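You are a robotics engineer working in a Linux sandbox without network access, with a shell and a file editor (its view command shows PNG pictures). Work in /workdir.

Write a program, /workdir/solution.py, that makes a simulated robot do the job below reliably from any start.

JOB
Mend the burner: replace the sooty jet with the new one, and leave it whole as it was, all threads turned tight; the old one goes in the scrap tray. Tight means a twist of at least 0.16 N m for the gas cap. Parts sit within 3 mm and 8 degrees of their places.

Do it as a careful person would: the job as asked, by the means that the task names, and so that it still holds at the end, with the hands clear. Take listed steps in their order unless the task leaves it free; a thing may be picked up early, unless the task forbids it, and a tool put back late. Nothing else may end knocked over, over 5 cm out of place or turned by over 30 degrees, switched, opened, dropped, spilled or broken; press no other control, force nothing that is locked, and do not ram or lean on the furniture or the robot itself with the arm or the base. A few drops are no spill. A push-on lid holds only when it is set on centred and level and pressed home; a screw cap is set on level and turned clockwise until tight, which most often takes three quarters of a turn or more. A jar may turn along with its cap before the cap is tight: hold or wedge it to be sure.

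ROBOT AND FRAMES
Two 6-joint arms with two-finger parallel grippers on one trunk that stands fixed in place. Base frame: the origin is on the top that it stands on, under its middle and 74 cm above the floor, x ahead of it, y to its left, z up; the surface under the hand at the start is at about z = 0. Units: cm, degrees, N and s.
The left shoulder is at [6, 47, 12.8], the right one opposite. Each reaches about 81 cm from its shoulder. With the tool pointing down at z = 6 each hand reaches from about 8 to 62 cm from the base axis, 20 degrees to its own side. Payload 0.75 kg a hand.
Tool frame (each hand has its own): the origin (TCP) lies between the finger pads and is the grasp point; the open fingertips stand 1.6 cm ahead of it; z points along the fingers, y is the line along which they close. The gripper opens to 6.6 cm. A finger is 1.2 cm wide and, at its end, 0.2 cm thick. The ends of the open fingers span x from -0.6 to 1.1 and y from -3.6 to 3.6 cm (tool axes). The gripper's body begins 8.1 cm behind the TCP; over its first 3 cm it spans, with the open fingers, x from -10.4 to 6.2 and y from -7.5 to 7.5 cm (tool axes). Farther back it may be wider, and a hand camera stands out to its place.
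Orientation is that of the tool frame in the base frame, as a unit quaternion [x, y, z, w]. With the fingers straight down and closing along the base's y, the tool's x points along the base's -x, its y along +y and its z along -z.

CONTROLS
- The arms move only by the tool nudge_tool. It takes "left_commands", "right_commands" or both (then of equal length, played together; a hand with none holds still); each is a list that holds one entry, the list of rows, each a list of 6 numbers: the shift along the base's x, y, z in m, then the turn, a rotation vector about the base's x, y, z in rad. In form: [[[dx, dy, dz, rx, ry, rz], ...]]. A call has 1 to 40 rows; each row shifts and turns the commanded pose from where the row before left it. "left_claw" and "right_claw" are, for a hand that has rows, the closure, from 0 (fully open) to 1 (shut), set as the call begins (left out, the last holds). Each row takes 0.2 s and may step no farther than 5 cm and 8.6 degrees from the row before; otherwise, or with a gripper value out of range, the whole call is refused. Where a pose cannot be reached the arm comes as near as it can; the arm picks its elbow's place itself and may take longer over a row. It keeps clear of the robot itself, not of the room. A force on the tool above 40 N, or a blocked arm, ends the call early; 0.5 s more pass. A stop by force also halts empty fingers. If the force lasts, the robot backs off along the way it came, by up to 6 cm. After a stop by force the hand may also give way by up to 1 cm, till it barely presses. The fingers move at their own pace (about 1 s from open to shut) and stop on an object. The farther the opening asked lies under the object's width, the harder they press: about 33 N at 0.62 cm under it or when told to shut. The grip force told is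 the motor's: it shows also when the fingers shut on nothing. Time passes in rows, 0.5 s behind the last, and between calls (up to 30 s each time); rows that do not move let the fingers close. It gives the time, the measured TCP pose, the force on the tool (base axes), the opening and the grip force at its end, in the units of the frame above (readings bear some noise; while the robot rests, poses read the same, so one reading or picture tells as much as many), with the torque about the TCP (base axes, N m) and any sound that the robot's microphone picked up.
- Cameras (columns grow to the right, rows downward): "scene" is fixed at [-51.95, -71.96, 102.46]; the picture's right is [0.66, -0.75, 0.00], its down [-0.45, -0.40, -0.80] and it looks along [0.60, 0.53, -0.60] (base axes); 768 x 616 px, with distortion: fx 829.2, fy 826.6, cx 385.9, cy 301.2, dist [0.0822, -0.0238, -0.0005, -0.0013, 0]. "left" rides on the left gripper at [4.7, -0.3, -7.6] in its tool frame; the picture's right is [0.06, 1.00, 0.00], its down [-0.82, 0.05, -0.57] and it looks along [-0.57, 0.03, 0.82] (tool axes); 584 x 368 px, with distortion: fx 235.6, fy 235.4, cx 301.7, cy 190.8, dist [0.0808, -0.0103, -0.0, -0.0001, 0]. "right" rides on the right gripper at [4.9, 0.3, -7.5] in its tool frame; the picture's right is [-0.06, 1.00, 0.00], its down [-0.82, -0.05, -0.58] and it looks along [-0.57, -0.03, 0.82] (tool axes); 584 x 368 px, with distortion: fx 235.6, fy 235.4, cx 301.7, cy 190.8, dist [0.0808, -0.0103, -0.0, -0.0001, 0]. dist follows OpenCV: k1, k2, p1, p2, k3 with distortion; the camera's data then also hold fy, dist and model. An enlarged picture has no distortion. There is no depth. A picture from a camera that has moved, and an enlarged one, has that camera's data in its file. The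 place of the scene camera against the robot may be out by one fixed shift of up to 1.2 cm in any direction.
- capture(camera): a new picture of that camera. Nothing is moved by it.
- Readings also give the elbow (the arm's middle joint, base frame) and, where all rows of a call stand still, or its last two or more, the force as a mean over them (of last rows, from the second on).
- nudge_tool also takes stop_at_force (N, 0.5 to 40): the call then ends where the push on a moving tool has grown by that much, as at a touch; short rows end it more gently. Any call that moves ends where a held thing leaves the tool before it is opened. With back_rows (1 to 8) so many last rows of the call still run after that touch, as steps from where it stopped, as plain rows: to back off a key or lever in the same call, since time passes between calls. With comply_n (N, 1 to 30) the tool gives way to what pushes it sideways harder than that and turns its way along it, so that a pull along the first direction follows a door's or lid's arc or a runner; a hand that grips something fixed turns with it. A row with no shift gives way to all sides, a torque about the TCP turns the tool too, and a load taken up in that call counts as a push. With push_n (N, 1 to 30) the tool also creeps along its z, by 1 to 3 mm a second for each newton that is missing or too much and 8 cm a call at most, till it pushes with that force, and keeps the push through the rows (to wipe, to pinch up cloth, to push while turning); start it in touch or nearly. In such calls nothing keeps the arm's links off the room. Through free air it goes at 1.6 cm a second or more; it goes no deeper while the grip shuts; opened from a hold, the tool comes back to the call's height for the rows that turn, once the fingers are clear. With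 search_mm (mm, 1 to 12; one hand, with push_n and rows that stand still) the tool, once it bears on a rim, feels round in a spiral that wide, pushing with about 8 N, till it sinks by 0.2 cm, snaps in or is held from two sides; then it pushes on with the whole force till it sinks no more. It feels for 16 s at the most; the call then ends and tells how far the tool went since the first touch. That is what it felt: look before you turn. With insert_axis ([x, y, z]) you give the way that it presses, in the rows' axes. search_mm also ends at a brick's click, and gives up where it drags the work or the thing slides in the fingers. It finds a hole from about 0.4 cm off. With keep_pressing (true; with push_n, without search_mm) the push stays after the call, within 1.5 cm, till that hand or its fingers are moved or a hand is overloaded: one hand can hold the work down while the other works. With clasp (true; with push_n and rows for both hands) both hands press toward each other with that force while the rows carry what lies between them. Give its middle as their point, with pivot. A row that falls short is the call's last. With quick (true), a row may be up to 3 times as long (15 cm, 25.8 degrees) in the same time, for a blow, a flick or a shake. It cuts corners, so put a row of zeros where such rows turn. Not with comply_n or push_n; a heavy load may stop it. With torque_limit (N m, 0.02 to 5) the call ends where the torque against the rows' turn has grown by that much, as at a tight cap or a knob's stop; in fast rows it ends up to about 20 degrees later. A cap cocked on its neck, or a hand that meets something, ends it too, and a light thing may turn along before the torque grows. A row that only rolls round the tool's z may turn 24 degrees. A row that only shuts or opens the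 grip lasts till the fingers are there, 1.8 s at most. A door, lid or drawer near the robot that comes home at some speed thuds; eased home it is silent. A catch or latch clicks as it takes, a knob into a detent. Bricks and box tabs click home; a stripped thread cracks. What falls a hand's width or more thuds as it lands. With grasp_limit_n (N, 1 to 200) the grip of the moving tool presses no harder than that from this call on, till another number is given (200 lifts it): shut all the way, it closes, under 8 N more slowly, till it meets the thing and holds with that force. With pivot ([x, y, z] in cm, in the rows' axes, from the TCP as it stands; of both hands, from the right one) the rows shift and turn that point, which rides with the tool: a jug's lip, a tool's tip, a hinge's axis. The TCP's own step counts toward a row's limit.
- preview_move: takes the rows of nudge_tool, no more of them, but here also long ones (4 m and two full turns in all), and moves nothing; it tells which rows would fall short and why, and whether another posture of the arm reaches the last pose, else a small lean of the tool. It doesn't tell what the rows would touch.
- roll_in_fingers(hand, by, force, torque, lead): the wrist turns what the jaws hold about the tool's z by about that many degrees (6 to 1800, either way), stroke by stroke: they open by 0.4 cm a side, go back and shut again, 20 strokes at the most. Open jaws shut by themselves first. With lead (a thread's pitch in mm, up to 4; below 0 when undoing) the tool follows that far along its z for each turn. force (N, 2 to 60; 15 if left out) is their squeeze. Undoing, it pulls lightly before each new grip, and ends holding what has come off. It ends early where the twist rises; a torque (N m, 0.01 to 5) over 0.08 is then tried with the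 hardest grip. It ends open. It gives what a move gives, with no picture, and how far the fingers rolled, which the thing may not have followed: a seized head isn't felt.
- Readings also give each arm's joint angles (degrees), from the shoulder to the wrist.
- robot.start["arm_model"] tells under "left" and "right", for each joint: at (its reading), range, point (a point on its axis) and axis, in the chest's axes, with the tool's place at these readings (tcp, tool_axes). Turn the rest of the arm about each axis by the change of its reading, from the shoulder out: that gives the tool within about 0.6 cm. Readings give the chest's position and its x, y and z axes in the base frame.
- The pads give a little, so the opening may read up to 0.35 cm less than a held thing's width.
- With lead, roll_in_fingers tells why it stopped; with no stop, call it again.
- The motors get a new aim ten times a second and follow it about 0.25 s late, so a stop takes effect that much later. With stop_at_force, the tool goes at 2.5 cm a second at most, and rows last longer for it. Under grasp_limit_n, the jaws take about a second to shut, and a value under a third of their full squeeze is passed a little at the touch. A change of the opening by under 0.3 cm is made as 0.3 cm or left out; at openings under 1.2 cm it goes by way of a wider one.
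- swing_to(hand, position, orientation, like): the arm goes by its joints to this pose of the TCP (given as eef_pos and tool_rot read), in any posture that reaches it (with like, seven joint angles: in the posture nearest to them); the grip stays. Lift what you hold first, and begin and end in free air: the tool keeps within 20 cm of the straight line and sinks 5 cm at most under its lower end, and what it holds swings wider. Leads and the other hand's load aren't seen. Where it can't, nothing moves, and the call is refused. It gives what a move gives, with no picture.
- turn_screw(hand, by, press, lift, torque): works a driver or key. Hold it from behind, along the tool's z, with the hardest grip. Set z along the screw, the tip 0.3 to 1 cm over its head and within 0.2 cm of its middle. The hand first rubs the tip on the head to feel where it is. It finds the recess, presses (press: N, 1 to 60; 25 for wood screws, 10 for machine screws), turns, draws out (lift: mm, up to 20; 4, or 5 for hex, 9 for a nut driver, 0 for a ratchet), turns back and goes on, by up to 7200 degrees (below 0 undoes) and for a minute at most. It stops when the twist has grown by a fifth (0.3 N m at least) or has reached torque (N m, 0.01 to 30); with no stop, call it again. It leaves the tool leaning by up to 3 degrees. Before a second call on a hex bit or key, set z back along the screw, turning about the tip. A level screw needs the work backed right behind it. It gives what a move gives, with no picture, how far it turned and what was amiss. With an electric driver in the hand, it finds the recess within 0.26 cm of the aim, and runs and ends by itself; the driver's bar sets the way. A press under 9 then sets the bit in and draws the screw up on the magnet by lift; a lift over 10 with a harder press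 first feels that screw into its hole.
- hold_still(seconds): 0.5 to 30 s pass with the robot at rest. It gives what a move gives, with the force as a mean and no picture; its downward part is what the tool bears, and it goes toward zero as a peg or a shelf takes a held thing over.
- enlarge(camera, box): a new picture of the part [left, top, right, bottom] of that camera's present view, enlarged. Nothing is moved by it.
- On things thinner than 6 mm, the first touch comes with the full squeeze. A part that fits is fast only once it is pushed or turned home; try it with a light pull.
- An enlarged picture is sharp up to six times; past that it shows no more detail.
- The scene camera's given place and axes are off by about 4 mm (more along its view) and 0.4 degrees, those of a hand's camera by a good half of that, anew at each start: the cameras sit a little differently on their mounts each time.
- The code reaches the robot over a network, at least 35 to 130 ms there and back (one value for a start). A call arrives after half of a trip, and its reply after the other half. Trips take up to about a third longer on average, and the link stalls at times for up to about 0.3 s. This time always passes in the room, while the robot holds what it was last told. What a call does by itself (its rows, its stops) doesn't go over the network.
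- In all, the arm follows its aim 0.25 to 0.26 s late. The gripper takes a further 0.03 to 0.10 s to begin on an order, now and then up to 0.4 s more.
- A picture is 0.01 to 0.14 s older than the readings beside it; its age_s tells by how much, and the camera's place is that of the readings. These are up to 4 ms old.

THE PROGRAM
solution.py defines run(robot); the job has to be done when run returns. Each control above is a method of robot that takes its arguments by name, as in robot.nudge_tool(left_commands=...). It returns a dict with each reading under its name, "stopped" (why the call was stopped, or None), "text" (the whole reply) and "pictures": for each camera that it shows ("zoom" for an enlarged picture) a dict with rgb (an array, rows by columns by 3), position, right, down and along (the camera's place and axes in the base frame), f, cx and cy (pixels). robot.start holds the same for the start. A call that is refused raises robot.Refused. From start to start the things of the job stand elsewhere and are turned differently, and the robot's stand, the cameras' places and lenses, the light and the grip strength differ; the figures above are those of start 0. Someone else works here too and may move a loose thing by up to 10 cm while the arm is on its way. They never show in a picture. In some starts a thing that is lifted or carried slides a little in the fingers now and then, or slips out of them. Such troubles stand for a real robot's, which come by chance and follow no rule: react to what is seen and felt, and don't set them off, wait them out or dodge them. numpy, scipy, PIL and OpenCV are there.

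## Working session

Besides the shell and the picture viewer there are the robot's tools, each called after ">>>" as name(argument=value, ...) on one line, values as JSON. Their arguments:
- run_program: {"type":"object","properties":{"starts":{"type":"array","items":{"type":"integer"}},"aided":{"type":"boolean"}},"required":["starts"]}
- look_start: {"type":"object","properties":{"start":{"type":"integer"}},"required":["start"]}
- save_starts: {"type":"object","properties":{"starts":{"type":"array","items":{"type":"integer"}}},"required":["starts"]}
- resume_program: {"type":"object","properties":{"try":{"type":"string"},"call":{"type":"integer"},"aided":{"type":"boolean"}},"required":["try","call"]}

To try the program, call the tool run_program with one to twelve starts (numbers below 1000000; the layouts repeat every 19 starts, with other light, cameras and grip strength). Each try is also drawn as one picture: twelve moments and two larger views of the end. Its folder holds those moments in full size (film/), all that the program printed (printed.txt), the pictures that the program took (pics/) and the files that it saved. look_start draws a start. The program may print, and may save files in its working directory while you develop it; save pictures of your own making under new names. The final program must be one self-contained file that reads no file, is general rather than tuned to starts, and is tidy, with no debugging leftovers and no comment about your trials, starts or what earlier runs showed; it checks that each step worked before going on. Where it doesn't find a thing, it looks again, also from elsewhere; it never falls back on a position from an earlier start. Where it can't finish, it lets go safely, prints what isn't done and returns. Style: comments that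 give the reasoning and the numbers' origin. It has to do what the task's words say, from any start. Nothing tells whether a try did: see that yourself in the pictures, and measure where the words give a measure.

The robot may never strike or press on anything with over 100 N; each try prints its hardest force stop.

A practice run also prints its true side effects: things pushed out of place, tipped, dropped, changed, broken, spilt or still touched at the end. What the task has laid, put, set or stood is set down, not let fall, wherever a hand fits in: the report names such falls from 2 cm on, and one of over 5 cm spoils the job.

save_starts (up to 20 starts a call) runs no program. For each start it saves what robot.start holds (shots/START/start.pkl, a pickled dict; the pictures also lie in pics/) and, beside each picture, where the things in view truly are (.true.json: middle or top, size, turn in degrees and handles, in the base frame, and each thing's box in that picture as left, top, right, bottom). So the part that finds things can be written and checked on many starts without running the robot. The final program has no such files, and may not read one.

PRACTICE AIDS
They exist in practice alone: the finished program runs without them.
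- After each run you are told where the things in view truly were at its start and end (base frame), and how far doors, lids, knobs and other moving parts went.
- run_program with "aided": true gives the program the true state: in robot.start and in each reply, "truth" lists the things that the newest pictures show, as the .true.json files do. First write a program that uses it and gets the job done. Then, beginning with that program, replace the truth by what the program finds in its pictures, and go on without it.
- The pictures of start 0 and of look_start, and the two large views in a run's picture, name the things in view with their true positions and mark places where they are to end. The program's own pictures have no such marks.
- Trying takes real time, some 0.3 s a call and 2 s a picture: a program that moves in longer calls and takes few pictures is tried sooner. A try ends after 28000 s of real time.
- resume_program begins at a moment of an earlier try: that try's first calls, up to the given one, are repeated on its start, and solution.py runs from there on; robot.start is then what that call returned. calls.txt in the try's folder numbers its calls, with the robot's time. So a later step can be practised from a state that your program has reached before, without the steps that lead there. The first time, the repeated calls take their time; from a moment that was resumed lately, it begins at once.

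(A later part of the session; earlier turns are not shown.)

```bash
cd /workdir && cat src/25_things.py src/30_kin.py
```

```text
# ------------------------------------------------------------------------------------------------
# The things, with sizes measured from enlarged pictures. The burner's frame has its origin on the
# bench under the tube, z up, and the red bracket towards +x. Each loose part has its origin in the
# middle of its lower end and z along its axis.
# ------------------------------------------------------------------------------------------------
NECK_TOP = 13.88
BURNER = [
    box("red", -3.48, 4.99, -6.0, 6.0, 0.06, 0.5),
    hexagon("steel", 1.11, 0.5, 0.92, (0.81, 4.63)), hexagon("steel", 1.11, 0.5, 0.92, (0.81, -4.63)),
    Cone("iron", 0.52, 3.74, 1.47, 1.34), Cone("iron", 3.74, 8.25, 1.09), Cone("red", 5.5, 7.22, 1.6),
    box("red", 3.0, 3.57, -1.34, 1.34, 0.5, 7.31), box("red", 1.0, 3.0, -0.6, 0.6, 5.5, 7.2, outline=False),
    Cone("iron", 8.25, 9.2, 1.45), Cone("iron", 9.2, 10.87, 1.45, 2.76), Cone("iron", 10.87, 11.77, 2.76),
    hole(11.77, 2.3), box("steel", -1.1, 1.1, -2.7, 2.7, 11.77, 12.21),
    Cone("steel", 12.21, 13.72, 1.08), Cone("steel", 13.72, NECK_TOP, 1.08, 0.98), hole(NECK_TOP, 0.615),
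]

# The height of the cap's lower rim when it is screwed home and when it rests on the thread's start.
CAP_SEATED, CAP_LOOSE, PITCH = 12.74, 13.32, 0.15
CAP = [Cone("brass", 0, 1.61, 1.45), Cone("brass", 1.61, 4.33, 1.62), Cone("brass", 4.33, 4.44, 1.5),
       Cone("brass", 4.44, 4.58, 1.5, 1.31), Cone("steel", 4.58, 5.47, 0.6), Cone("steel", 5.47, 6.07, 0.6, 0.45)]

JET_HEAD, JET_LENGTH = 3.61, 5.02       # where the hexagon begins and ends, from the nose


def jet_shape(material):
    return [Cone(material, 0, 0.28, 0.18, 0.295), Cone(material, 0.28, 1.29, 0.295),
            Cone(material, 1.29, 1.7, 0.295, 0.495), Cone(material, 1.7, JET_HEAD, 0.495),
            hexagon(material, 1.6, JET_HEAD, JET_LENGTH), hole(JET_LENGTH, 0.43)]


NEW_JET, OLD_JET = jet_shape("brass"), jet_shape("soot")

SPIGOT, FILTER_LENGTH = 0.7, 2.23
FILTER = [Cone("steel", 0, 0.08, 0.32, 0.4), Cone("steel", 0.08, SPIGOT, 0.4), Cone("copper", SPIGOT, 2.09, 0.785),
          Cone("copper", 2.09, FILTER_LENGTH, 0.785, 0.68)]

# The wooden rack that is bolted to the bench; its origin lies under its middle hole.
RACK_TOP = 4.38
RACK = [box("wood", -2, 2, -7.52, 7.52, 0, RACK_TOP), box("iron", -1.16, 1.16, -9.73, 9.73, 0, 0.25),
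        hole(RACK_TOP, 0.605, (0, 5.02)), hole(RACK_TOP, 0.49), hole(RACK_TOP, 0.605, (0, -5.02))]

# The tray's corners and edges are rounded; it has a label on the wall towards -x.
TRAY_FLOOR = 0.4
RIM = np.array([(x * a, y * b) for x, y in ((1, 1), (-1, 1), (-1, -1), (1, -1))
                for a, b in ((4.93, 5.85), (4.35, 6.43))[::x * y]])
TRAY = [prism("red", 0.94 * RIM, 0, TRAY_FLOOR), box("paper", -4.98, -4.8, -3.45, 3.45, 0.6, 2.25)] + [
    prism("red", (a, b, 0.94 * b, 0.94 * a), TRAY_FLOOR, 2.8) for a, b in zip(RIM, np.roll(RIM, 1, 0))]

# The leaflet stands like a tent, with its print towards -x.
LEAFLET = [Hull("paper", [(x, y, z) for y in (-21, 21) for x, z in ((-9.65, 0), (0, 26.5), (9.65, 0))])]


def fingers(opening):
    """The two fingers in the tool's frame. Only the edges of their tips are looked for."""
    def section(z, x0, x1, y0, y1):
        return [(x1, y0, z), (x0, y0, z), (x0, y1, z), (x1, y1, z)]

    tip, root = section(1.6, -0.07, 0.93, -0.01, 0.15), section(-1, -1.01, 1.43, 0.25, 1.35)
    back = section(-5, -2.46, 2.5, 0.66, 3.3)
    return [Hull("finger", (np.array(corners) + Y * opening / 2) * (1, side, 1), lines) for side in (1, -1)
            for corners, lines in ((tip + root, [(0, 1), (1, 5), (0, 3), (3, 7)]), (root + back, ()))]


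# ------------------------------------------------------------------------------------------------
# Moving. A posture is six angles: waist, shoulder, elbow, forearm roll, wrist pitch and tool roll.
# The elbow is always up and the wrist always bent the same way, so a tool pose has one posture
# and a straight line between two postures never passes the wrist's singular place.
# ------------------------------------------------------------------------------------------------
def euler(axes, degrees):
    degrees = np.asarray(degrees, float)
    R = Rotation.from_euler(axes, degrees.reshape(-1, len(axes)), degrees=True).as_matrix()
    return R.reshape(*degrees.shape[:-1], 3, 3)


class Chain:
    """An arm's kinematics in the base frame, for one posture or for an array of them."""
    STRAIGHT = turn(Y, 90)      # the tool's axes in the forearm's, with the wrist straight

    def __init__(self, model, chest):
        joints = [0, 1, 3, 4, 5, 6]         # of the seven readings the third is no joint
        self.range = np.array(model["range"], float)[joints]
        self.range[4, 0] = 10
        _, self.shoulder, elbow, _, wrist, _ = np.array(model["point"])[joints] + chest
        links = np.diff([self.shoulder, elbow, wrist, model["tcp"] + chest], axis=0)
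        self.upper, self.fore, self.hand = np.linalg.norm(links, axis=1)
        # How steeply the upper arm rises when the shoulder reads 0; the forearm then stands upright.
        ahead = np.cross(model["axis"][1], Z)
        self.rise = heading((links[0] @ ahead, links[0][2])) + model["at"][1]
        self.set_errors(np.zeros(18))

    def set_errors(self, errors):
        """Six joint offsets, then a shift and a turn of the arm's foot, then the same of its tool."""
        self.offsets = errors[:6]
        self.foot = shifted(turned(np.eye(4), np.radians(errors[9:12]), self.shoulder), errors[6:9])
        self.tip = shifted(turned(np.eye(4), np.radians(errors[15:]), np.zeros(3)), errors[12:15])

    def links(self, q):
        """The elbow, the wrist and the tool's pose."""
        q = q + self.offsets
        upper = euler("ZY", np.stack([q[..., 0], q[..., 1] - self.rise], -1))
        fore = euler("ZY", np.stack([q[..., 0], q[..., 1] + q[..., 2] - 90], -1))
        elbow = self.shoulder + self.upper * upper[..., 0]
        wrist = elbow + self.fore * fore[..., 0]
        T = np.tile(np.eye(4), (*q.shape[:-1], 1, 1))
        T[..., :3, :3] = fore @ euler("XYX", q[..., 3:]) @ self.STRAIGHT
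        T[..., :3, 3] = wrist + self.hand * T[..., :3, 2]
        return apply(self.foot, elbow), apply(self.foot, wrist), self.foot @ T @ self.tip

    def forward(self, q):
        return self.links(q)[2]

    def solve(self, T):
        """The posture for a tool pose. Out of reach it is stretched, and slack() is below 0."""
        T = inv(self.foot) @ T @ inv(self.tip)
        x, y, z = np.moveaxis(T[..., :3, 3] - self.hand * T[..., :3, 2] - self.shoulder, -1, 0)
        cosine = (x * x + y * y + z * z - self.upper ** 2 - self.fore ** 2) / (2 * self.upper * self.fore)
        bend = np.arccos(np.clip(cosine, -1, 1))
        rise = np.arctan2(z, np.hypot(x, y)) + np.arctan2(self.fore * np.sin(bend),
                                                          self.upper + self.fore * np.cos(bend))
        waist, rise, bend = np.degrees([np.arctan2(y, x), rise, bend])
        fore = euler("ZY", np.stack([waist, bend - rise], -1))
        wrist = Rotation.from_matrix((fore.swapaxes(-1, -2) @ T[..., :3, :3] @ self.STRAIGHT.T).reshape(-1, 3, 3))
        return np.concatenate([np.stack([waist, self.rise - rise, bend + 90 - self.rise], -1),
                               wrist.as_euler("XYX", degrees=True).reshape(*waist.shape, 3)], -1) - self.offsets

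    def levers(self, q):
        """The lever (cm) that the hand's weight has on each joint."""
        def height(q):
            return self.forward(q)[..., 2, :] @ (0, 0, -10, 1)
        return (height(q[..., None, :] + 0.01 * np.eye(6)) - height(q)[..., None]) / np.radians(0.01)

    def slack(self, q):
        """Degrees to the nearest joint stop, to a nearly straight wrist or to a nearly straight elbow."""
        ends = np.minimum(q - self.range[:, 0], self.range[:, 1] - q).min(-1)
        return np.minimum(ends, q[..., 2] - (90 - self.rise) - 12)

    def balls(self, q, hand):
        """Centres and radii of balls that cover the arm; hand holds the balls that ride on the tool."""
        elbow, wrist, T = self.links(q)
        riding = hand[:, :3] @ T[..., :3, :3].swapaxes(-1, -2) + T[..., None, :3, 3]
        share = np.linspace(0, 1, 7)[:, None]
        upper = self.shoulder + share[4:] * (elbow - self.shoulder)[..., None, :]
        fore = elbow[..., None, :] + share[1:] * (wrist - elbow)[..., None, :]
        return np.concatenate([riding, upper, fore], -2), np.r_[hand[:, 3], [6.0] * 3, [5.0] * 6]


def hand_balls(opening):
    """x, y, z and radius of balls on the tool. The radii hold a margin for the error of the
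    readings, which grows from nothing at the fingertips to about 1 cm at the gripper's body."""
    finger = [(x, opening / 2 + y, z, r) for x, y, z, r in (
        (-0.5, 0.1, 1.5, 0.1), (0.2, 0.1, 1.5, 0.1), (0.85, 0.1, 1.5, 0.1), (-0.4, 0.3, 0.5, 0.3),
        (0.85, 0.3, 0.5, 0.3), (-0.4, 0.75, -0.8, 0.7), (0.9, 0.75, -0.8, 0.7), (-0.7, 1.3, -2.8, 1.3),
        (1.0, 1.3, -2.8, 1.3), (-1.0, 1.8, -5.2, 2.1), (1.1, 1.8, -5.2, 2.1), (-1.0, 2.0, -7.5, 2.4),
        (1.1, 2.0, -7.5, 2.4))]
    rail = [(x, y, -9.8, 2.6) for x in (-1.5, 1.5) for y in (-5.9, -3, 0, 3, 5.9)]
    motor = [(0, 0, z, 4.2) for z in (-13, -16.5)]
    cameras = [(5.0, 0, -8.2, 2.4), (3, 0, -10.5, 2.2), (-8.8, 0, -11.6, 3.7), (-5, 0, -13, 3.0)]
    return np.array(finger + [(x, -y, z, r) for x, y, z, r in finger] + rail + motor + cameras)


def gaps(centres, radii, scene):
    """How far each ball is from the bench and from a list of (pieces, pose)."""
    gap = centres[..., 2].copy()
    for pieces, T in scene:
        local = apply(inv(T), centres)
        for piece in pieces:
            np.minimum(gap, piece.gap(local), out=gap)
    return gap - radii


def difference(T, T0):
    """The shift (cm) and turn (degrees) that lead from T0 to T."""
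    return np.r_[T[:3, 3] - T0[:3, 3], np.degrees(rotvec(T[:3, :3] @ T0[:3, :3].T))]


def between(T0, T, share):
    d = share * difference(T, T0)
    return shifted(turned(T0, np.radians(d[3:]), T0[:3, 3]), d[:3])


def paced(poses, cm, degrees):
    """Poses along a finely sampled path, one a row, no farther apart than cm and degrees, with a
    soft start and end."""
    steps = np.array([difference(b, a) for a, b in zip(poses, poses[1:])])
    rows = np.maximum(np.linalg.norm(steps[:, :3], axis=1) / cm, np.linalg.norm(steps[:, 3:], axis=1) / degrees)
    done = np.r_[0, np.cumsum(rows + 1e-9)]
    n = int(np.ceil(done[-1] + 1.2))
    speed = np.minimum(1, 0.4 * np.minimum(np.arange(n) + 1, n - np.arange(n)))
    at = np.interp(np.cumsum(speed) / speed.sum() * done[-1], done, np.arange(len(poses)))
    return [between(poses[k], poses[k + 1], a - k) for a in at for k in [min(int(a), len(poses) - 2)]]


def route(start, end, clearance, ranges):
    """Postures that lead from start to end, or None. clearance gives the least gap for each of an
    array of postures. The way keeps 3 cm clear, and less only near an end that is itself closer."""
    ends = np.array([start, end])
    at_ends = clearance(ends)
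    weights = np.array([0.7, 0.7, 0.6, 0.3, 0.35, 0.15])     # cm at the hand for one degree

    def apart(a, b):
        return np.linalg.norm((a - b) * weights, axis=-1)

    def free(q):
        wanted = np.minimum(3.0, (at_ends - 0.2 + 0.1 * apart(q[:, None], ends)).min(1))
        return clearance(q) >= wanted

    def line(a, b):
        return np.linspace(a, b, 2 + int(apart(a, b) / 1.5))

    if free(line(start, end)).all():
        return line(start, end)
    rng = np.random.default_rng(0)
    # Two trees grow from the ends through random postures, the nearest ones first, till they meet.
    trees = [(start, None)], [(end, None)]
    for spread in (10, 20, 35, 50):
        tries = start + rng.random((80, 1)) * (end - start) + rng.normal(0, spread, (80, 6))
        tries = np.clip(tries, ranges[:, 0] + 5, ranges[:, 1] - 5)
        tries = tries[free(tries)]
        for q in tries[np.argsort(apart(tries, start) + apart(tries, end))]:
            links = []
            for tree in trees:
                nearest = sorted(tree[1:], key=lambda node: apart(node[0], q))[:2]
                parent = next((node for node in tree[:1] + nearest if free(line(node[0], q)).all()), None)
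                if parent:
                    tree.append((q, parent))
                    links.append(tree[-1])
            if len(links) == 2:
                halves = [[], []]
                for half, node in zip(halves, links):
                    while node:
                        half.append(node[0])
                        node = node[1]
                corners = halves[0][::-1] + halves[1][1:]
                return np.vstack([line(a, b) for a, b in zip(corners, corners[1:])])
    return None
```

```bash
cd /workdir && cat src/40_arm.py
```

```text
class Failed(Exception):
    """A step of the job could not be done."""


class Lost(Failed):
    """The part in the hand has slipped out."""


class Stuck(Failed):
    """A part does not follow a light pull."""


class Arm:
    """An arm with its hand and camera. Tool poses are true ones, as far as its errors are learned."""
    OPEN = 6.6
    # A joint rests short of its command: by YIELD degrees for each cm of the weight's lever, and by
    # its friction whichever way it ran last, which at the shoulder grows with the lever. The numbers
    # are fitted to postures that were each reached from two sides; 0.1 to 0.2 degrees are left to chance.
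    YIELD = np.array([0, 0.026, 0.012, 0.045, 0.015, 0])
    FRICTION, LOADED_FRICTION = np.array([0.14, 0.25, 0.39, 0.17, 0.23, 0.17]), np.array([0, 0.017, 0, 0, 0, 0])
    # After running this many degrees one way a joint is surely past its sticking.
    RUN_UP = np.array([0.7, 1.0, 1.0, 1.0, 1.0, 1.0])

    def __init__(self, robot, side):
        self.robot, self.side = robot, side
        model, chest = robot.start["arm_model"][side], np.array(robot.start["chest position"])
        self.told, self.chain = Chain(model, chest), Chain(model, chest)
        self.load = self.hold = None        # the part in the fingers, and its pose in the tool's frame
        self.sightings = []                 # postures, each with the burner's pose in the tool's frame
        self.errors = np.zeros(18)          # as learned from these
        self.note(robot.start)
        self.forget_aim()
        self.lens = Picture(robot.start["pictures"][side])
        self.mount = self.told_mount = inv(self.told.forward(self.q)) @ self.lens.camera

    @property
    def tool(self):
        return self.chain.forward(self.q)

    def note(self, reply):
        axes = Rotation.from_quat(reply[f"{self.side}_tool_rot"]).as_matrix()
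        self.opening = reply[f"{self.side}_opening"]
        self.twist = axes[:, 2] @ reply[f"{self.side}_ft_torque"]
        self.note_pose(pose(reply[f"{self.side}_eef_pos"], axes))

    def note_pose(self, reading):
        self.q = self.told.solve(reading)
        if self.load:
            self.load.pose = self.tool @ self.hold

    def forget_aim(self):
        """The robot doesn't tell its command (aim), so that is kept track of. A stop sets it to what
        holds the arm where it is. meant is the posture that it should lead to, way how each joint ran last."""
        self.aim = self.q + 0.85 * self.YIELD * self.told.levers(self.q)
        self.meant, self.way, self.doubt = self.q, np.zeros(6), np.ones(6)

    def correct_aim(self, gain):
        """Puts a share of the last miss, in free air, down to the aim not being where it was thought.
        A joint that has hardly run may only be sticking."""
        miss = self.q - self.meant
        telling = (np.abs(self.way) > 0.4) | (np.abs(miss) > self.RUN_UP)
        self.aim = self.aim + np.maximum(gain, self.doubt) * miss * telling
        self.doubt[telling] /= 2

    def send(self, steps, **options):
        """Plays steps (cm and degrees); False if the arm was stopped."""
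        rows = [np.r_[step[:3] / 100, np.radians(step[3:])].tolist() for step in steps]
        for first in range(0, len(rows), 40):
            reply = self.robot.nudge_tool(**{f"{self.side}_commands": [rows[first:first + 40]]}, **options)
            self.note(reply)
            if reply["stopped"]:
                self.forget_aim()
                if self.load:       # the stop may have been a slip: let the fingers show it
                    self.note(self.robot.hold_still(seconds=0.8))
            if self.load and self.opening < self.load.width / 2:
                self.load = None
                raise Lost("a part has slipped out of the fingers")
            if reply["stopped"]:
                return False
        return True

    def play(self, *legs, cm=3.5, degrees=7.5, **options):
        """Runs along each leg, a list of postures, with a short halt after it."""
        steps = []
        for leg in legs:
            aims = [self.aim]
            for q, lever in zip(leg, self.told.levers(leg)):
                self.way, self.meant = np.clip(self.way + (q - self.meant) / 0.15, -1, 1), q
                aims.append(q + self.YIELD * lever + self.way * (self.FRICTION + self.LOADED_FRICTION * np.abs(lever)))
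            poses = self.told.forward(np.array(aims))
            poses = [poses[0]] + paced(poses, cm, degrees)
            steps += [difference(b, a) for a, b in zip(poses, poses[1:])] + [np.zeros(6)]
            self.aim = aims[-1]
        return self.send(steps, **options)

    def balls(self):
        hand = hand_balls(self.opening)
        if not self.load:
            return hand
        axis = np.linspace(0.6, self.load.length - 0.6, 4)[:, None] * Z
        return np.vstack([hand, np.c_[apply(self.hold, axis), np.full(4, self.load.width / 2 + 0.2)]])

    def travel(self, q, scene):
        """Goes to a posture round whatever is in the way."""
        for _ in range(3):
            hand = self.balls()
            way = route(self.meant, q, lambda p: gaps(*self.chain.balls(p, hand), scene).min(-1), self.chain.range)
            if way is None:
                break
            if self.play(way):
                return self.correct_aim(0.3)
        raise Failed(f"the {self.side} arm finds no free way")

    def glide(self, T, cm=0.8, **options):
        """Takes the tool to T in a straight line."""
        start = self.chain.forward(self.meant)
        line = np.array([between(start, T, share) for share in np.linspace(0, 1, 13)[1:]])
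        return self.play(self.chain.solve(line), cm=cm, degrees=3, **options)

    def home_in(self, T, back, tolerance, point=np.zeros(3), tries=5):
        """Brings a point of the tool to where T puts it, coming from the shift back. The joints
        stick and then jump, so small corrections don't work; but the same run-up ends at about the
        same place, so it is repeated with the mean miss made up for."""
        line = self.chain.solve(np.array([shifted(T, share * back) for share in (1, 0.6, 0.45, 0.3, 0.15, 0)]))
        away = line[0] - line[-1]
        line[0] += np.where(away < -0.1 * self.RUN_UP, -1, 1) * np.maximum(self.RUN_UP - np.abs(away), 0)
        retreat = np.linspace(self.meant, line[0], 6)
        for gain in (0.7, 0.5, 0.4, 0.3, 0.3)[:tries]:
            if not self.play(retreat, line, cm=1.0, degrees=3):
                return False
            self.correct_aim(gain)
            retreat = line[::-1]
            miss = apply(self.tool, point) - apply(T, point)
            along = miss @ unit(back)
            if (np.linalg.norm(miss - along * unit(back)) < tolerance and abs(along) < 0.05 + tolerance
                    and np.linalg.norm(difference(self.tool, T)[3:]) < 1.2):
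                break
        return True

    def feel_in(self):
        """Feels for the hole under the held part, and pushes the part down into it."""
        self.send([np.zeros(6)] * 2, push_n=6, search_mm=3, insert_axis=[0, 0, -1])
        self.forget_aim()

    def roll(self, degrees, advance=0.0, step=22, **options):
        """Turns the last joint alone, while the tool advances (cm) along its z."""
        n = int(np.ceil(abs(degrees) / step))
        T = self.told.forward(self.aim)
        before, self.aim = self.aim, self.told.solve(shifted(T, advance * T[:3, 2])) + degrees * np.eye(6)[5]
        self.meant = self.meant + self.aim - before
        return self.send([np.r_[advance * T[:3, 2], degrees * T[:3, 2]] / n] * n + [np.zeros(6)], **options)

    def jaws(self, opening, force=200):
        self.load = None
        closure = float(np.clip(1 - opening / self.OPEN, 0, 1))
        self.send([np.zeros(6)] * 2, **{f"{self.side}_claw": closure}, grasp_limit_n=force)

    def shut_on(self, part, force=200):
        """True if the fingers stop at the part's width; the pads give, and a hexagon is wider by
        15 % across its corners."""
        self.jaws(0, force)
        return part.width - 0.4 < self.opening < part.width + 0.3

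    def picture(self, point=None, radius=0.0):
        """A picture of the hand's camera: the whole view, or enlarged to a radius (cm) round a point."""
        if point is None:
            picture = Picture(self.robot.capture(camera=self.side)["pictures"][self.side])
        else:
            lens = self.lens
            lens.camera = self.tool @ self.mount
            share = np.clip(2 * radius * lens.f[0] / max(lens.depth(point), 1) / lens.size[1], 1 / 6, 1)
            size = (share * lens.size).astype(int)
            corner = np.clip(lens.project(point) - size / 2, 0, lens.size - size).astype(int)
            reply = self.robot.enlarge(camera=self.side, box=np.r_[corner, corner + size].tolist())
            picture = Picture(reply["pictures"]["zoom"])
        # A picture gives the hand's pose with more digits than the readings do.
        self.note_pose(picture.camera @ inv(self.told_mount))
        picture.camera = self.tool @ self.mount
        return picture

    def find_fingers(self, scene):
        """Learns from the open fingertips how the camera truly sits on its mount, to about 0.2 mm."""
        tips, T = 1.6 * Z, self.tool
        picture = self.picture(apply(T, tips), 3.2)
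        T = self.tool
        found = best_fit([picture], fingers(self.opening), tips, [(T, 0.25, 0.25)], scene, 0.7, tries=3)
        if found.support > 0.8:
            self.mount = inv(found.pose) @ picture.camera
        return found.support > 0.8


def calibrate(arms, burner):
    """Sets the arms' errors, and the place of the upright burner, so that all sightings agree."""
    # Means and spreads of the errors (see Chain.set_errors) as many views of the burner show them.
    mean = np.r_[np.zeros(6), 0, 0, -0.33, np.zeros(3), 0, 0, -0.28, np.zeros(3)]
    spread = np.r_[0.5, 0.4, 0.4, 2.5, 2.5, 2.5, 0.55, 0.3, 0.2, 0.3, 0.3, 0.01, 0.06, 0.06, 0.12, 0.25, 0.25, 0.1]
    arms = [arm for arm in arms if arm.sightings]
    first, yaw = burner.pose[:2, 3].copy(), heading(burner.pose[:, 0])

    def misfit(x):
        burner.pose = pose((*(first + 5 * x[:2]), 0), turn(Z, yaw + 10 * x[2]))
        misses = []
        for arm, errors in zip(arms, x[3:].reshape(-1, 18)):
            arm.errors = mean + spread * errors
            arm.chain.set_errors(arm.errors)
            for q, seen in arm.sightings:
                D = inv(burner.pose) @ arm.chain.forward(q) @ seen
                misses += [(apply(D, burner.pivot) - burner.pivot) / 0.05, np.degrees(rotvec(D)) / 0.15]
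        # The inverse hyperbolic sine tames a bad sighting.
        return np.r_[2 * np.arcsinh(np.ravel(misses) / 2), x]

    misfit(least_squares(misfit, np.zeros(3 + 18 * len(arms)), max_nfev=15).x)
```

```bash
cd /workdir && cat src/50_see.py src/60_plan.py
```

```text
# ------------------------------------------------------------------------------------------------
# The bench: what is where, and how to find out.
# ------------------------------------------------------------------------------------------------
SEEN = 0.62     # a fit counts if this share of the outline is found; true ones reach 0.7 to 1
DOWN = np.diag([-1.0, 1, -1])       # the tool's axes with the fingers straight down


class Thing:
    def __init__(self, name, pieces, material, height, radius, blob):
        """Its middle is at that height and it fits in that radius round it. From above it shows as
        a patch of the material, blob cm wide."""
        self.name, self.pieces, self.material = name, pieces, material
        self.pivot, self.radius, self.blob = height * Z, radius, blob
        self.pose = None

    @property
    def middle(self):
        return apply(self.pose, self.pivot)

    def guesses(self, spot, sure):
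        """Poses (with their spreads) in which it may stand at a spot of the bench, in groups to be
        tried one after another. sure is how well the camera's pose is known, in cm."""
        return [[(pose((*spot, 0), turn(Z, yaw)), (3, 3, sure), (2 * sure, 2 * sure, 10)) for yaw in yaws]
                for yaws in ([0], range(15, 360, 15))]


class Part(Thing):
    def __init__(self, name, pieces, material, length, width, grip, shoulder, rest, lean=0.0):
        """It is gripped across that width at the height grip, with the fingers clear of the height
        shoulder. Lying, its middle rests that high and its axis rises by lean degrees."""
        super().__init__(name, pieces, material, length / 2, length / 2 + 0.7, (length + width) / 2)
        self.length, self.width, self.grip, self.shoulder = length, width, grip, shoulder
        self.rest, self.lean = rest, lean
        self.hexagonal = any(isinstance(piece, Hull) for piece in pieces)
        self.place = None       # the Place that it was last seen at

    def lying(self, spot, towards, floor=0.0):
        """Its pose lying at a spot with its top end towards a heading; its y axis points up."""
        axes = turn(Z, towards) @ turn(Y, 90 - self.lean) @ turn(Z, 90)
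        return pose(np.r_[spot, floor + self.rest] - axes @ self.pivot, axes)

    def guesses(self, spot, sure):
        lying = [(self.lying(spot, towards), (1, 0.15 + sure, 1), (5, 20, 10)) for towards in range(0, 360, 20)]
        standing = [(pose((*spot, z), turn(X, over)), (1, 1, 0.1 + sure), (2, 2, 30))
                    for z, over in ((0, 0), (self.length, 180))]
        return [lying + standing]

    def spins(self, T):
        """The pose T at the spins that look different."""
        return spun([T], (0, 20, 40) if self.hexagonal else (0,))[0]


class Bench:
    # What stands fixed round the work: the trunk, the arms' feet, and the walls behind and beside.
    FIXED = [Cone("iron", 0, 45, 5.5), box("iron", 62, 70, -90, 90, 0, 90), box("iron", -50, 70, -90, -72, 0, 90)] + [
        Cone("iron", 0, top, r, at=(6, y)) for y in (47, -47) for top, r in ((2.5, 11), (12, 7.5))]
    # Spots that cover the bench between them, to be looked at when the scene camera gives no hint.
    SURVEY = ((22, -34), (24, -14), (38, -18), (10, -14), (38, -42), (25, 4), (24, 28), (38, 14), (10, 16), (38, 40))

    def __init__(self, robot):
        self.robot = robot
        self.arms = [Arm(robot, side) for side in ("left", "right")]
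        self.burner = Thing("burner", BURNER, "red", 8.0, 10.0, 9.0)
        self.rack = Thing("rack", RACK, "wood", RACK_TOP, 8.5, 6.0)
        self.tray = Thing("scrap tray", TRAY, "red", 1.5, 8.5, 10.0)
        self.leaflet = Thing("leaflet", LEAFLET, "paper", 13.0, 25.0, 30.0)
        self.cap = Part("gas cap", CAP, "brass", 6.07, 3.24, 2.7, 1.5, 1.62)
        self.filter = Part("gas filter", FILTER, "copper", FILTER_LENGTH, 1.57, 1.45, SPIGOT, 0.785)
        self.old_jet = Part("sooty jet", OLD_JET, "soot", JET_LENGTH, 1.6, 4.35, JET_HEAD, 0.62, 8.6)
        self.new_jet = Part("new jet", NEW_JET, "brass", JET_LENGTH, 1.6, 4.35, JET_HEAD, 0.62, 8.6)
        self.things = [self.burner, self.rack, self.tray, self.leaflet,
                       self.cap, self.filter, self.old_jet, self.new_jet]
        self.sure = 1.5         # cm by which a hand camera's pose may be off
        self.active = None

    def scene(self, *without):
        return [(thing.pieces, thing.pose) for thing in self.things if thing.pose is not None and thing not in without]

    def obstacles(self, *without):
        """The scene, with stand-ins for the tall things and the rack as long as they are not found."""
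        unknown = [piece for thing, piece in ((self.leaflet, box("iron", 38, 70, -45, 35, 0, 27)),
                                              (self.cap, box("iron", 5, 50, -45, 45, 0, 6.5)),
                                              (self.burner, box("iron", 15, 38, -25, 15, 0, 19)),
                                              (self.rack, box("iron", 12, 45, -60, 50, 0, 4.5))) if thing.pose is None]
        return self.scene(*without) + [(self.FIXED + unknown, np.eye(4))]

    def others(self, arm, *without):
        """What may hide a thing from this arm's camera, or lie behind it."""
        return self.scene(*without) + ([(fingers(arm.opening), arm.tool)] if arm else [])

    def park(self, arm):
        arm.travel(arm.chain.solve(pose((30, arm.chain.shoulder[1], 32), DOWN)), self.obstacles(arm.load))

    def travel(self, arm, q):
        """One arm works at a time, and the other waits outside its reach."""
        if self.active not in (None, arm):
            self.park(self.active)
        self.active = arm
        arm.chain.set_errors(arm.errors)        # an anchor holds for one place only
        arm.travel(q, self.obstacles(arm.load))

    def views(self, arm, point, distance, elevations):
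        """Postures in which the camera has a free view of a point, clear above the fingertips."""
        tools = []
        for elevation in elevations:
            for azimuth in range(0, 360, 20):
                for spin in (0, 90, 180, 270):
                    sight = turn(Z, azimuth) @ turn(Y, 90 + elevation)
                    axes = sight @ turn(Z, spin) @ turn(Y, 20)
                    eye = point - distance * sight[:, 2]
                    tools.append(pose(eye - axes @ arm.mount[:3, 3], axes))
        q = arm.chain.solve(np.array(tools))
        q = q[arm.chain.slack(q) > 8]
        q = q[gaps(*arm.chain.balls(q, arm.balls()), self.obstacles(arm.load)).min(-1) > 3]
        eyes = (arm.chain.forward(q) @ arm.mount)[:, :3, 3] if len(q) else np.zeros((0, 3))
        hidden = cast(self.scene(arm.load), point, eyes - point)[0]
        return q[(hidden > 1) | (hidden < 1e-6)]

    def face(self, point, distance, arms=None, choices=((65, 80), (35, 50))):
        """Points a camera at a point, with little travel, and gives its arm; None if no arm can. The
        choices are groups of elevations, the best first. The nearer arm is asked first, with some
        favour for the one at work."""
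        arms = arms or sorted(self.arms, key=lambda arm: abs(point[1] - arm.chain.shoulder[1]) - 20 * (arm is self.active))
        for elevations in choices:
            for arm in arms:
                q = self.views(arm, np.asarray(point, float), distance, elevations)
                if len(q):
                    self.travel(arm, q[np.argmin(np.linalg.norm(q - arm.q, axis=1) + np.abs(q[:, 3]) / 2)])
                    return arm
        return None

    def look(self, arm, picture, thing, guesses, reach, level=False, tries=2, least=SEEN, shown=0.0):
        """Fits a thing in a picture and notes its pose, if it is seen with that share of it in view."""
        others = self.others(arm, thing)
        found = best_fit([picture], thing.pieces, thing.pivot, guesses, others, reach, level, tries)
        if found.support < least or (shown and in_view(picture, thing.pieces, found.pose, others) < shown):
            return False
        thing.pose = found.pose
        return True

    def patches(self, arm, picture, thing):
        """The spots of the bench at which a picture shows a patch like this thing, the best first."""
        cell = 0.4
        grid = np.stack(np.meshgrid(np.arange(-4, 60, cell), np.arange(-62, 62, cell), indexing="ij"), -1)
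        points = np.dstack([grid, np.full(grid.shape[:2], min(thing.pivot[2], 0.8))])
        like = sample(picture, likeness(picture, thing.material)[0], points)
        # Leave out what known things explain; the burner's flat foot and the tray may have parts on them.
        known = self.others(arm, thing, self.tray) + [(self.FIXED, np.eye(4))]
        some = like > 0.05
        like[some] *= cast(known, picture.eye, points[some] - picture.eye)[0] > 1
        inner, outer = (cv2.GaussianBlur(like, (0, 0), k * thing.blob / cell) for k in (0.25, 0.75))
        score = inner - 1.3 * outer
        peaks = (score >= cv2.dilate(score, np.ones((11, 11)))) & (score > 0.06)
        return grid[peaks][np.argsort(-score[peaks])]

    def spot(self, arm, thing, around):
        """Looks for a thing within 20 cm of a spot, from where the arm is."""
        reach = thing.blob / 2
        spots = self.patches(arm, arm.picture(), thing)
        for spot in spots[np.linalg.norm(spots - around, axis=1) < 20][:3]:
            groups = thing.guesses(spot, self.sure)
            zoom = arm.picture(apply(groups[0][0][0], thing.pivot), thing.radius + reach)
            if any(self.look(arm, zoom, thing, guesses, reach, True, tries=4, shown=0.6) for guesses in groups):
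                return True
        return False

    def scene_picture(self):
        return Picture(self.robot.capture(camera="scene")["pictures"]["scene"])

    def seek(self, thing):
        """Finds a thing on the bench: where it last was, where the scene camera shows something
        like it, or anywhere."""
        last = [] if thing.pose is None else [thing.middle[:2]]
        thing.pose = None
        for distance in (32, 40, 24):
            for spot in (*last, *self.patches(None, self.scene_picture(), thing)[:3], *self.SURVEY):
                arm = self.face((*spot, 0), distance + thing.radius)
                if arm and self.spot(arm, thing, spot):
                    return
        raise Failed(f"the {thing.name} is not to be found")

    def find_leaflet(self, pictures):
        """Tries many poses for the leaflet: its face must look like paper, and what borders it not."""
        def on_face(y, up):
            y, up = np.meshgrid(y, up)
            return np.stack([-9.65 * (1 - np.maximum(up, 0)) + 26.5 * np.minimum(up, 0), y,
                             26.5 * np.maximum(up, 0)], -1).reshape(-1, 3)

        across, rising = np.linspace(-19.5, 19.5, 10), np.linspace(0.05, 0.93, 5)
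        inside, outside = on_face(across, rising), np.vstack([on_face(across, [-0.06, 1.07]), on_face([-23, 23], rising)])
        maps = [np.subtract(paper, table + wood) for paper, table, wood in
                (likeness(p, "paper", "table", "wood") for p in pictures)]
        rng, best = np.random.default_rng(0), np.array([55.0, 0, 0])
        for spread in (1, 0.25, 0.08):
            tries = best + spread * rng.uniform(-1, 1, (2500, 3)) * (18, 40, 35)
            axes, origins = euler("Z", tries[:, 2:]).swapaxes(1, 2), tries[:, None] * (1, 1, 0)
            score = sum(sign * sample(p, image, points @ axes + origins).mean(1)
                        for p, image in zip(pictures, maps) for sign, points in ((1, inside), (-1, outside)))
            best = tries[np.argmax(score)]
        if score.max() > 0.6:
            self.leaflet.pose = pose((*best[:2], 0), turn(Z, best[2]))

    def sight_burner(self, arm):
        """Adds a view of the whole burner to the arm's sightings, and calibrates anew."""
        whole, pivot = BURNER + [piece.raised(CAP_SEATED) for piece in CAP], 9 * Z
        reach = 2.5 / (1 + len(arm.sightings))
        picture = arm.picture(apply(self.burner.pose, pivot), 10.5 + reach)
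        found = best_fit([picture], whole, pivot, [(self.burner.pose, 1.5, 3)],
                         self.others(arm, self.burner, self.cap), reach)
        if found.support > 0.72:
            arm.sightings.append((arm.q, inv(arm.tool) @ found.pose))
            calibrate(self.arms, self.burner)
            self.cap.pose = shifted(self.burner.pose, CAP_SEATED * Z)

    def learn(self, arm):
        """Looks at the bolted burner with the wrist bent in different ways, to learn the arm's errors."""
        tried = [np.zeros(6)]
        for elevations in ((60, 70), (45, 60), (25, 35), (45, 60), (25, 45), (35, 70), (50, 60)):
            if len(arm.sightings) == 4:
                return
            q = self.views(arm, self.burner.middle, 27, elevations)
            if len(q):
                novelty = np.min([np.linalg.norm((q - p)[:, 3:], axis=1) for p in tried], axis=0)
                tried.append(q[np.argmax(np.minimum(novelty, 110) - 0.4 * np.linalg.norm(q - arm.q, axis=1))])
                self.travel(arm, tried[-1])
                self.sight_burner(arm)
        if len(arm.sightings) < 2:
            raise Failed(f"the {arm.side} camera does not make out the burner")

    def anchor(self, arm, picture, thing):
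        """Fits a bolted thing, and shifts the arm's model by what is still amiss in this posture."""
        pivot = Z * (NECK_TOP if thing is self.burner else RACK_TOP)
        found = best_fit([picture], thing.pieces, pivot, [(thing.pose, 0.12, 0.2)], self.others(arm, thing), 0.4)
        if found.support > SEEN:
            D = thing.pose @ inv(found.pose)
            arm.chain.foot, picture.camera = D @ arm.chain.foot, D @ picture.camera
            if arm.load:
                arm.load.pose = arm.tool @ arm.hold

    def survey(self):
        """Finds everything, and learns each arm's errors, before anything is touched."""
        for arm in self.arms:
            self.park(arm)
        overviews = [self.scene_picture()]
        self.seek(self.burner)
        self.cap.pose = shifted(self.burner.pose, CAP_SEATED * Z)
        for arm in sorted(self.arms, key=lambda arm: arm is not self.active):
            side = np.sign(arm.chain.shoulder[1])
            # The fingertips show best against the bare bench.
            spots = (self.burner.middle + (x, side * y, -8) for x in (0, 10, -8) for y in (18, 10, 40))
            if not any(self.face(spot, 40, [arm]) and arm.find_fingers(self.scene()) for spot in spots):
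                raise Failed(f"the {arm.side} camera does not make out its fingers")
            self.learn(arm)
            self.travel(arm, arm.chain.solve(pose((26, 20 * side, 34), DOWN)))
            overviews.append(arm.picture())
        self.find_leaflet(overviews)
        self.sure = 0.15
        for thing in sorted((self.tray, self.rack, self.new_jet), key=lambda thing: thing is self.tray):
            self.seek(thing)


# ------------------------------------------------------------------------------------------------
# Choosing grasps. The fingers always close across a part's axis. The slant of a grasp is the angle
# from the tool's z to the part's lower end, positive towards the tool's x.
# ------------------------------------------------------------------------------------------------
SLANTS = (0, -15, 15, -30, 30, -45, 45, -60, -70, -80, -90, -105, -120, -135, 80, 105, 130)
ALL_ROUND = range(0, 360, 15)
# How far the fingertips reach past the grasp point, how much wider than the part they open, and the
# cost. The later ones are for a part that lies against something.
GRIPS = ((0.7, 1.8, 0.0), (0.5, 1.4, 0.7), (0.45, 0.8, 2.0), (0.25, 0.65, 4.0))
STAND_OFF = 4.5


class Place:
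    """Where a part may be put: a table of poses (a row for each spot, a column for each spin) in
    the frame of a host thing or of the bench. depth is how far the part is then in or over its host."""

    def __init__(self, host, table, depth=0.0, costs=0.0):
        self.host, self.table, self.depth = host, table, depth
        self.costs = np.zeros(len(table)) + costs

    @property
    def poses(self):
        return self.host.pose @ self.table if self.host else self.table

    def nearest(self, point):
        poses = self.poses[:, 0]
        return poses[np.argmin(np.linalg.norm(poses[:, :3, 3] - point, axis=1))]


def hold_for(part, slant, bite):
    """The part's pose in the tool's frame, with the fingertips' corners 2.5 mm clear of its shoulder."""
    axes, pad = turn(Y, slant + 180), np.array([0.15, 0, 1.6 - bite])
    overhang = max((pad - corner) @ axes[:, 2] for corner in ((-0.6, 0, 1.6), (1.0, 0, 1.6)))
    return pose(pad - max(part.grip, part.shoulder + 0.25 + overhang) * axes[:, 2], axes)


def backed(T, cm):
    return shifted(T, -cm * T[..., :3, 2])


class Planner(Bench):
    def rate(self, arm, part, poses, hold, opening, depth):
        """The cost of taking or leaving a part at each of some poses with a hold; inf where it can't be."""
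        tools = poses @ inv(hold)
        lean = np.degrees(np.arccos(np.clip(-tools[..., 2, 2], -1, 1)))
        lying = np.abs(poses[..., 2, 2]) < 0.7
        # A standing part is best seen, with its hole, when the camera is on the hand's upper side.
        cost = np.where(lying, (lean / 25) ** 2, (lean / 70) ** 2 + (2 * np.minimum(tools[..., 2, 0], 0)) ** 2)
        ok = lean < np.where(lying, 60, 100)
        if ok.any():
            T = tools[ok]
            q = arm.chain.solve(np.stack([T, backed(T, 2), backed(T, STAND_OFF), shifted(T, (depth + 3) * Z)], 1))
            slack = arm.chain.slack(q).min(1)
            cost[ok] += np.maximum(25 - slack, 0) / 10 + np.abs(q[:, 0, 3:]) @ (0.004, 0.002, 0.003)
            reached = (slack > 6) & (np.ptp(q, axis=1).max(1) < 45)
            ok[ok], q = reached, q[reached]
        if ok.any():
            hand = np.vstack([hand_balls(opening), hand_balls(part.width)[:5], hand_balls(part.width)[13:18]])
            centres, radii = arm.chain.balls(q, hand)
            gap = gaps(centres, radii, self.obstacles(part)).min(1)
            cost[ok] += 4 * np.maximum(1 - gap / np.minimum(0.2 + 0.6 * radii, 2), 0).max(1) ** 2
            ok[ok] = gap.min(1) > -0.12
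        return np.where(ok, cost, np.inf)

    def rate_place(self, part, place, slants):
        """The least costs of a place by arm, slant and spot."""
        bite, spread, _ = GRIPS[0]
        return place.costs + np.array([[
            self.rate(arm, part, place.poses, hold_for(part, slant, bite), part.width + spread, place.depth).min(1)
            for slant in slants] for arm in self.arms])

    def free_spots(self, part):
        """Spots of the bare bench, and their costs: the more room and the less way, the better."""
        grid = np.array([(x, y, 3.0) for x in range(10, 47, 6) for y in range(-42, 43, 6)])
        room = np.min([piece.gap(apply(inv(T), grid)) for pieces, T in self.obstacles(part) for piece in pieces], 0)
        costs = (np.maximum(14 - room, 0) / 4) ** 2 + np.linalg.norm(grid - part.middle, axis=1) / 30
        return grid[room > 6, :2], costs[room > 6]

    def standing_room(self, part):
        spots, costs = self.free_spots(part)
        return Place(None, spun([pose((*spot, 0)) for spot in spots], range(0, 360, 60)), costs=costs)

    def lying_room(self, part, spots=None, host=None, floor=0.0):
        """A part is laid down 3 mm above its rest, which keeps the fingertips off the floor."""
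        spots, costs = self.free_spots(part) if spots is None else (spots, np.zeros(len(spots)))
        towards = range(0, 360, 45)
        poses = [part.lying(spot, degrees, floor + 0.3) for spot in spots for degrees in towards]
        return Place(host, spun(poses, (90, -90)), costs=np.repeat(costs, len(towards)))

    def choose_grasp(self, part, place):
        """The arm, its tool's pose and its opening for taking a part, and where to put the part: in
        the place if one grasp serves for both, else at a spot from which a second grasp does."""
        depth = part.place.depth if part.place else 0.0
        standing = abs(part.pose[2, 2]) > 0.7
        poses = spun([part.pose if standing else respun(part.pose, Z)], ALL_ROUND)[0]
        on_corners = np.sin(np.radians(3 * np.array(ALL_ROUND))) ** 2 * (part.hexagonal and standing)
        takes = np.array([[[
            self.rate(arm, part, poses, hold_for(part, slant, bite), part.width + spread, depth) + cost + on_corners
            for bite, spread, cost in GRIPS] for slant in SLANTS] for arm in self.arms])
        takes += 0.3 * np.array([arm is not self.active for arm in self.arms])[:, None, None, None]
        take, leave = takes.min((2, 3)), self.rate_place(part, place, SLANTS).min(2)
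        total = take + leave
        if total.min() > 16:
            room = self.lying_room(part)
            between_them = self.rate_place(part, room, SLANTS)
            detour = take[..., None] + between_them + (between_them + leave[..., None]).min((0, 1))
            if detour.min() + 2 < total.min():
                best = np.unravel_index(np.argmin(detour), detour.shape)[2]
                total, place = detour[..., best], Place(None, room.table[[best]])
        if np.isinf(total.min()):
            raise Failed(f"no grasp takes the {part.name} from where it is to where it should go")
        a, s = np.unravel_index(np.argmin(total), total.shape)
        g, k = np.unravel_index(np.argmin(takes[a, s]), takes.shape[2:])
        bite, spread, _ = GRIPS[g]
        return self.arms[a], poses[k] @ inv(hold_for(part, SLANTS[s], bite)), part.width + spread, place

    def choose_setting(self, arm, place):
        """The tool's pose that puts the held part in a place, near the present one; None if none does."""
        part, hold = arm.load, respun(arm.hold, Y)
        cost = self.rate(arm, part, place.poses, hold, part.width + 1.2, place.depth) + place.costs[:, None]
        tools = place.poses @ inv(hold)
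        cost += np.minimum(np.linalg.norm(arm.chain.solve(tools) - arm.q, axis=-1) / 20, 1)
        return None if np.isinf(cost.min()) else tools[np.unravel_index(np.argmin(cost), cost.shape)]
```

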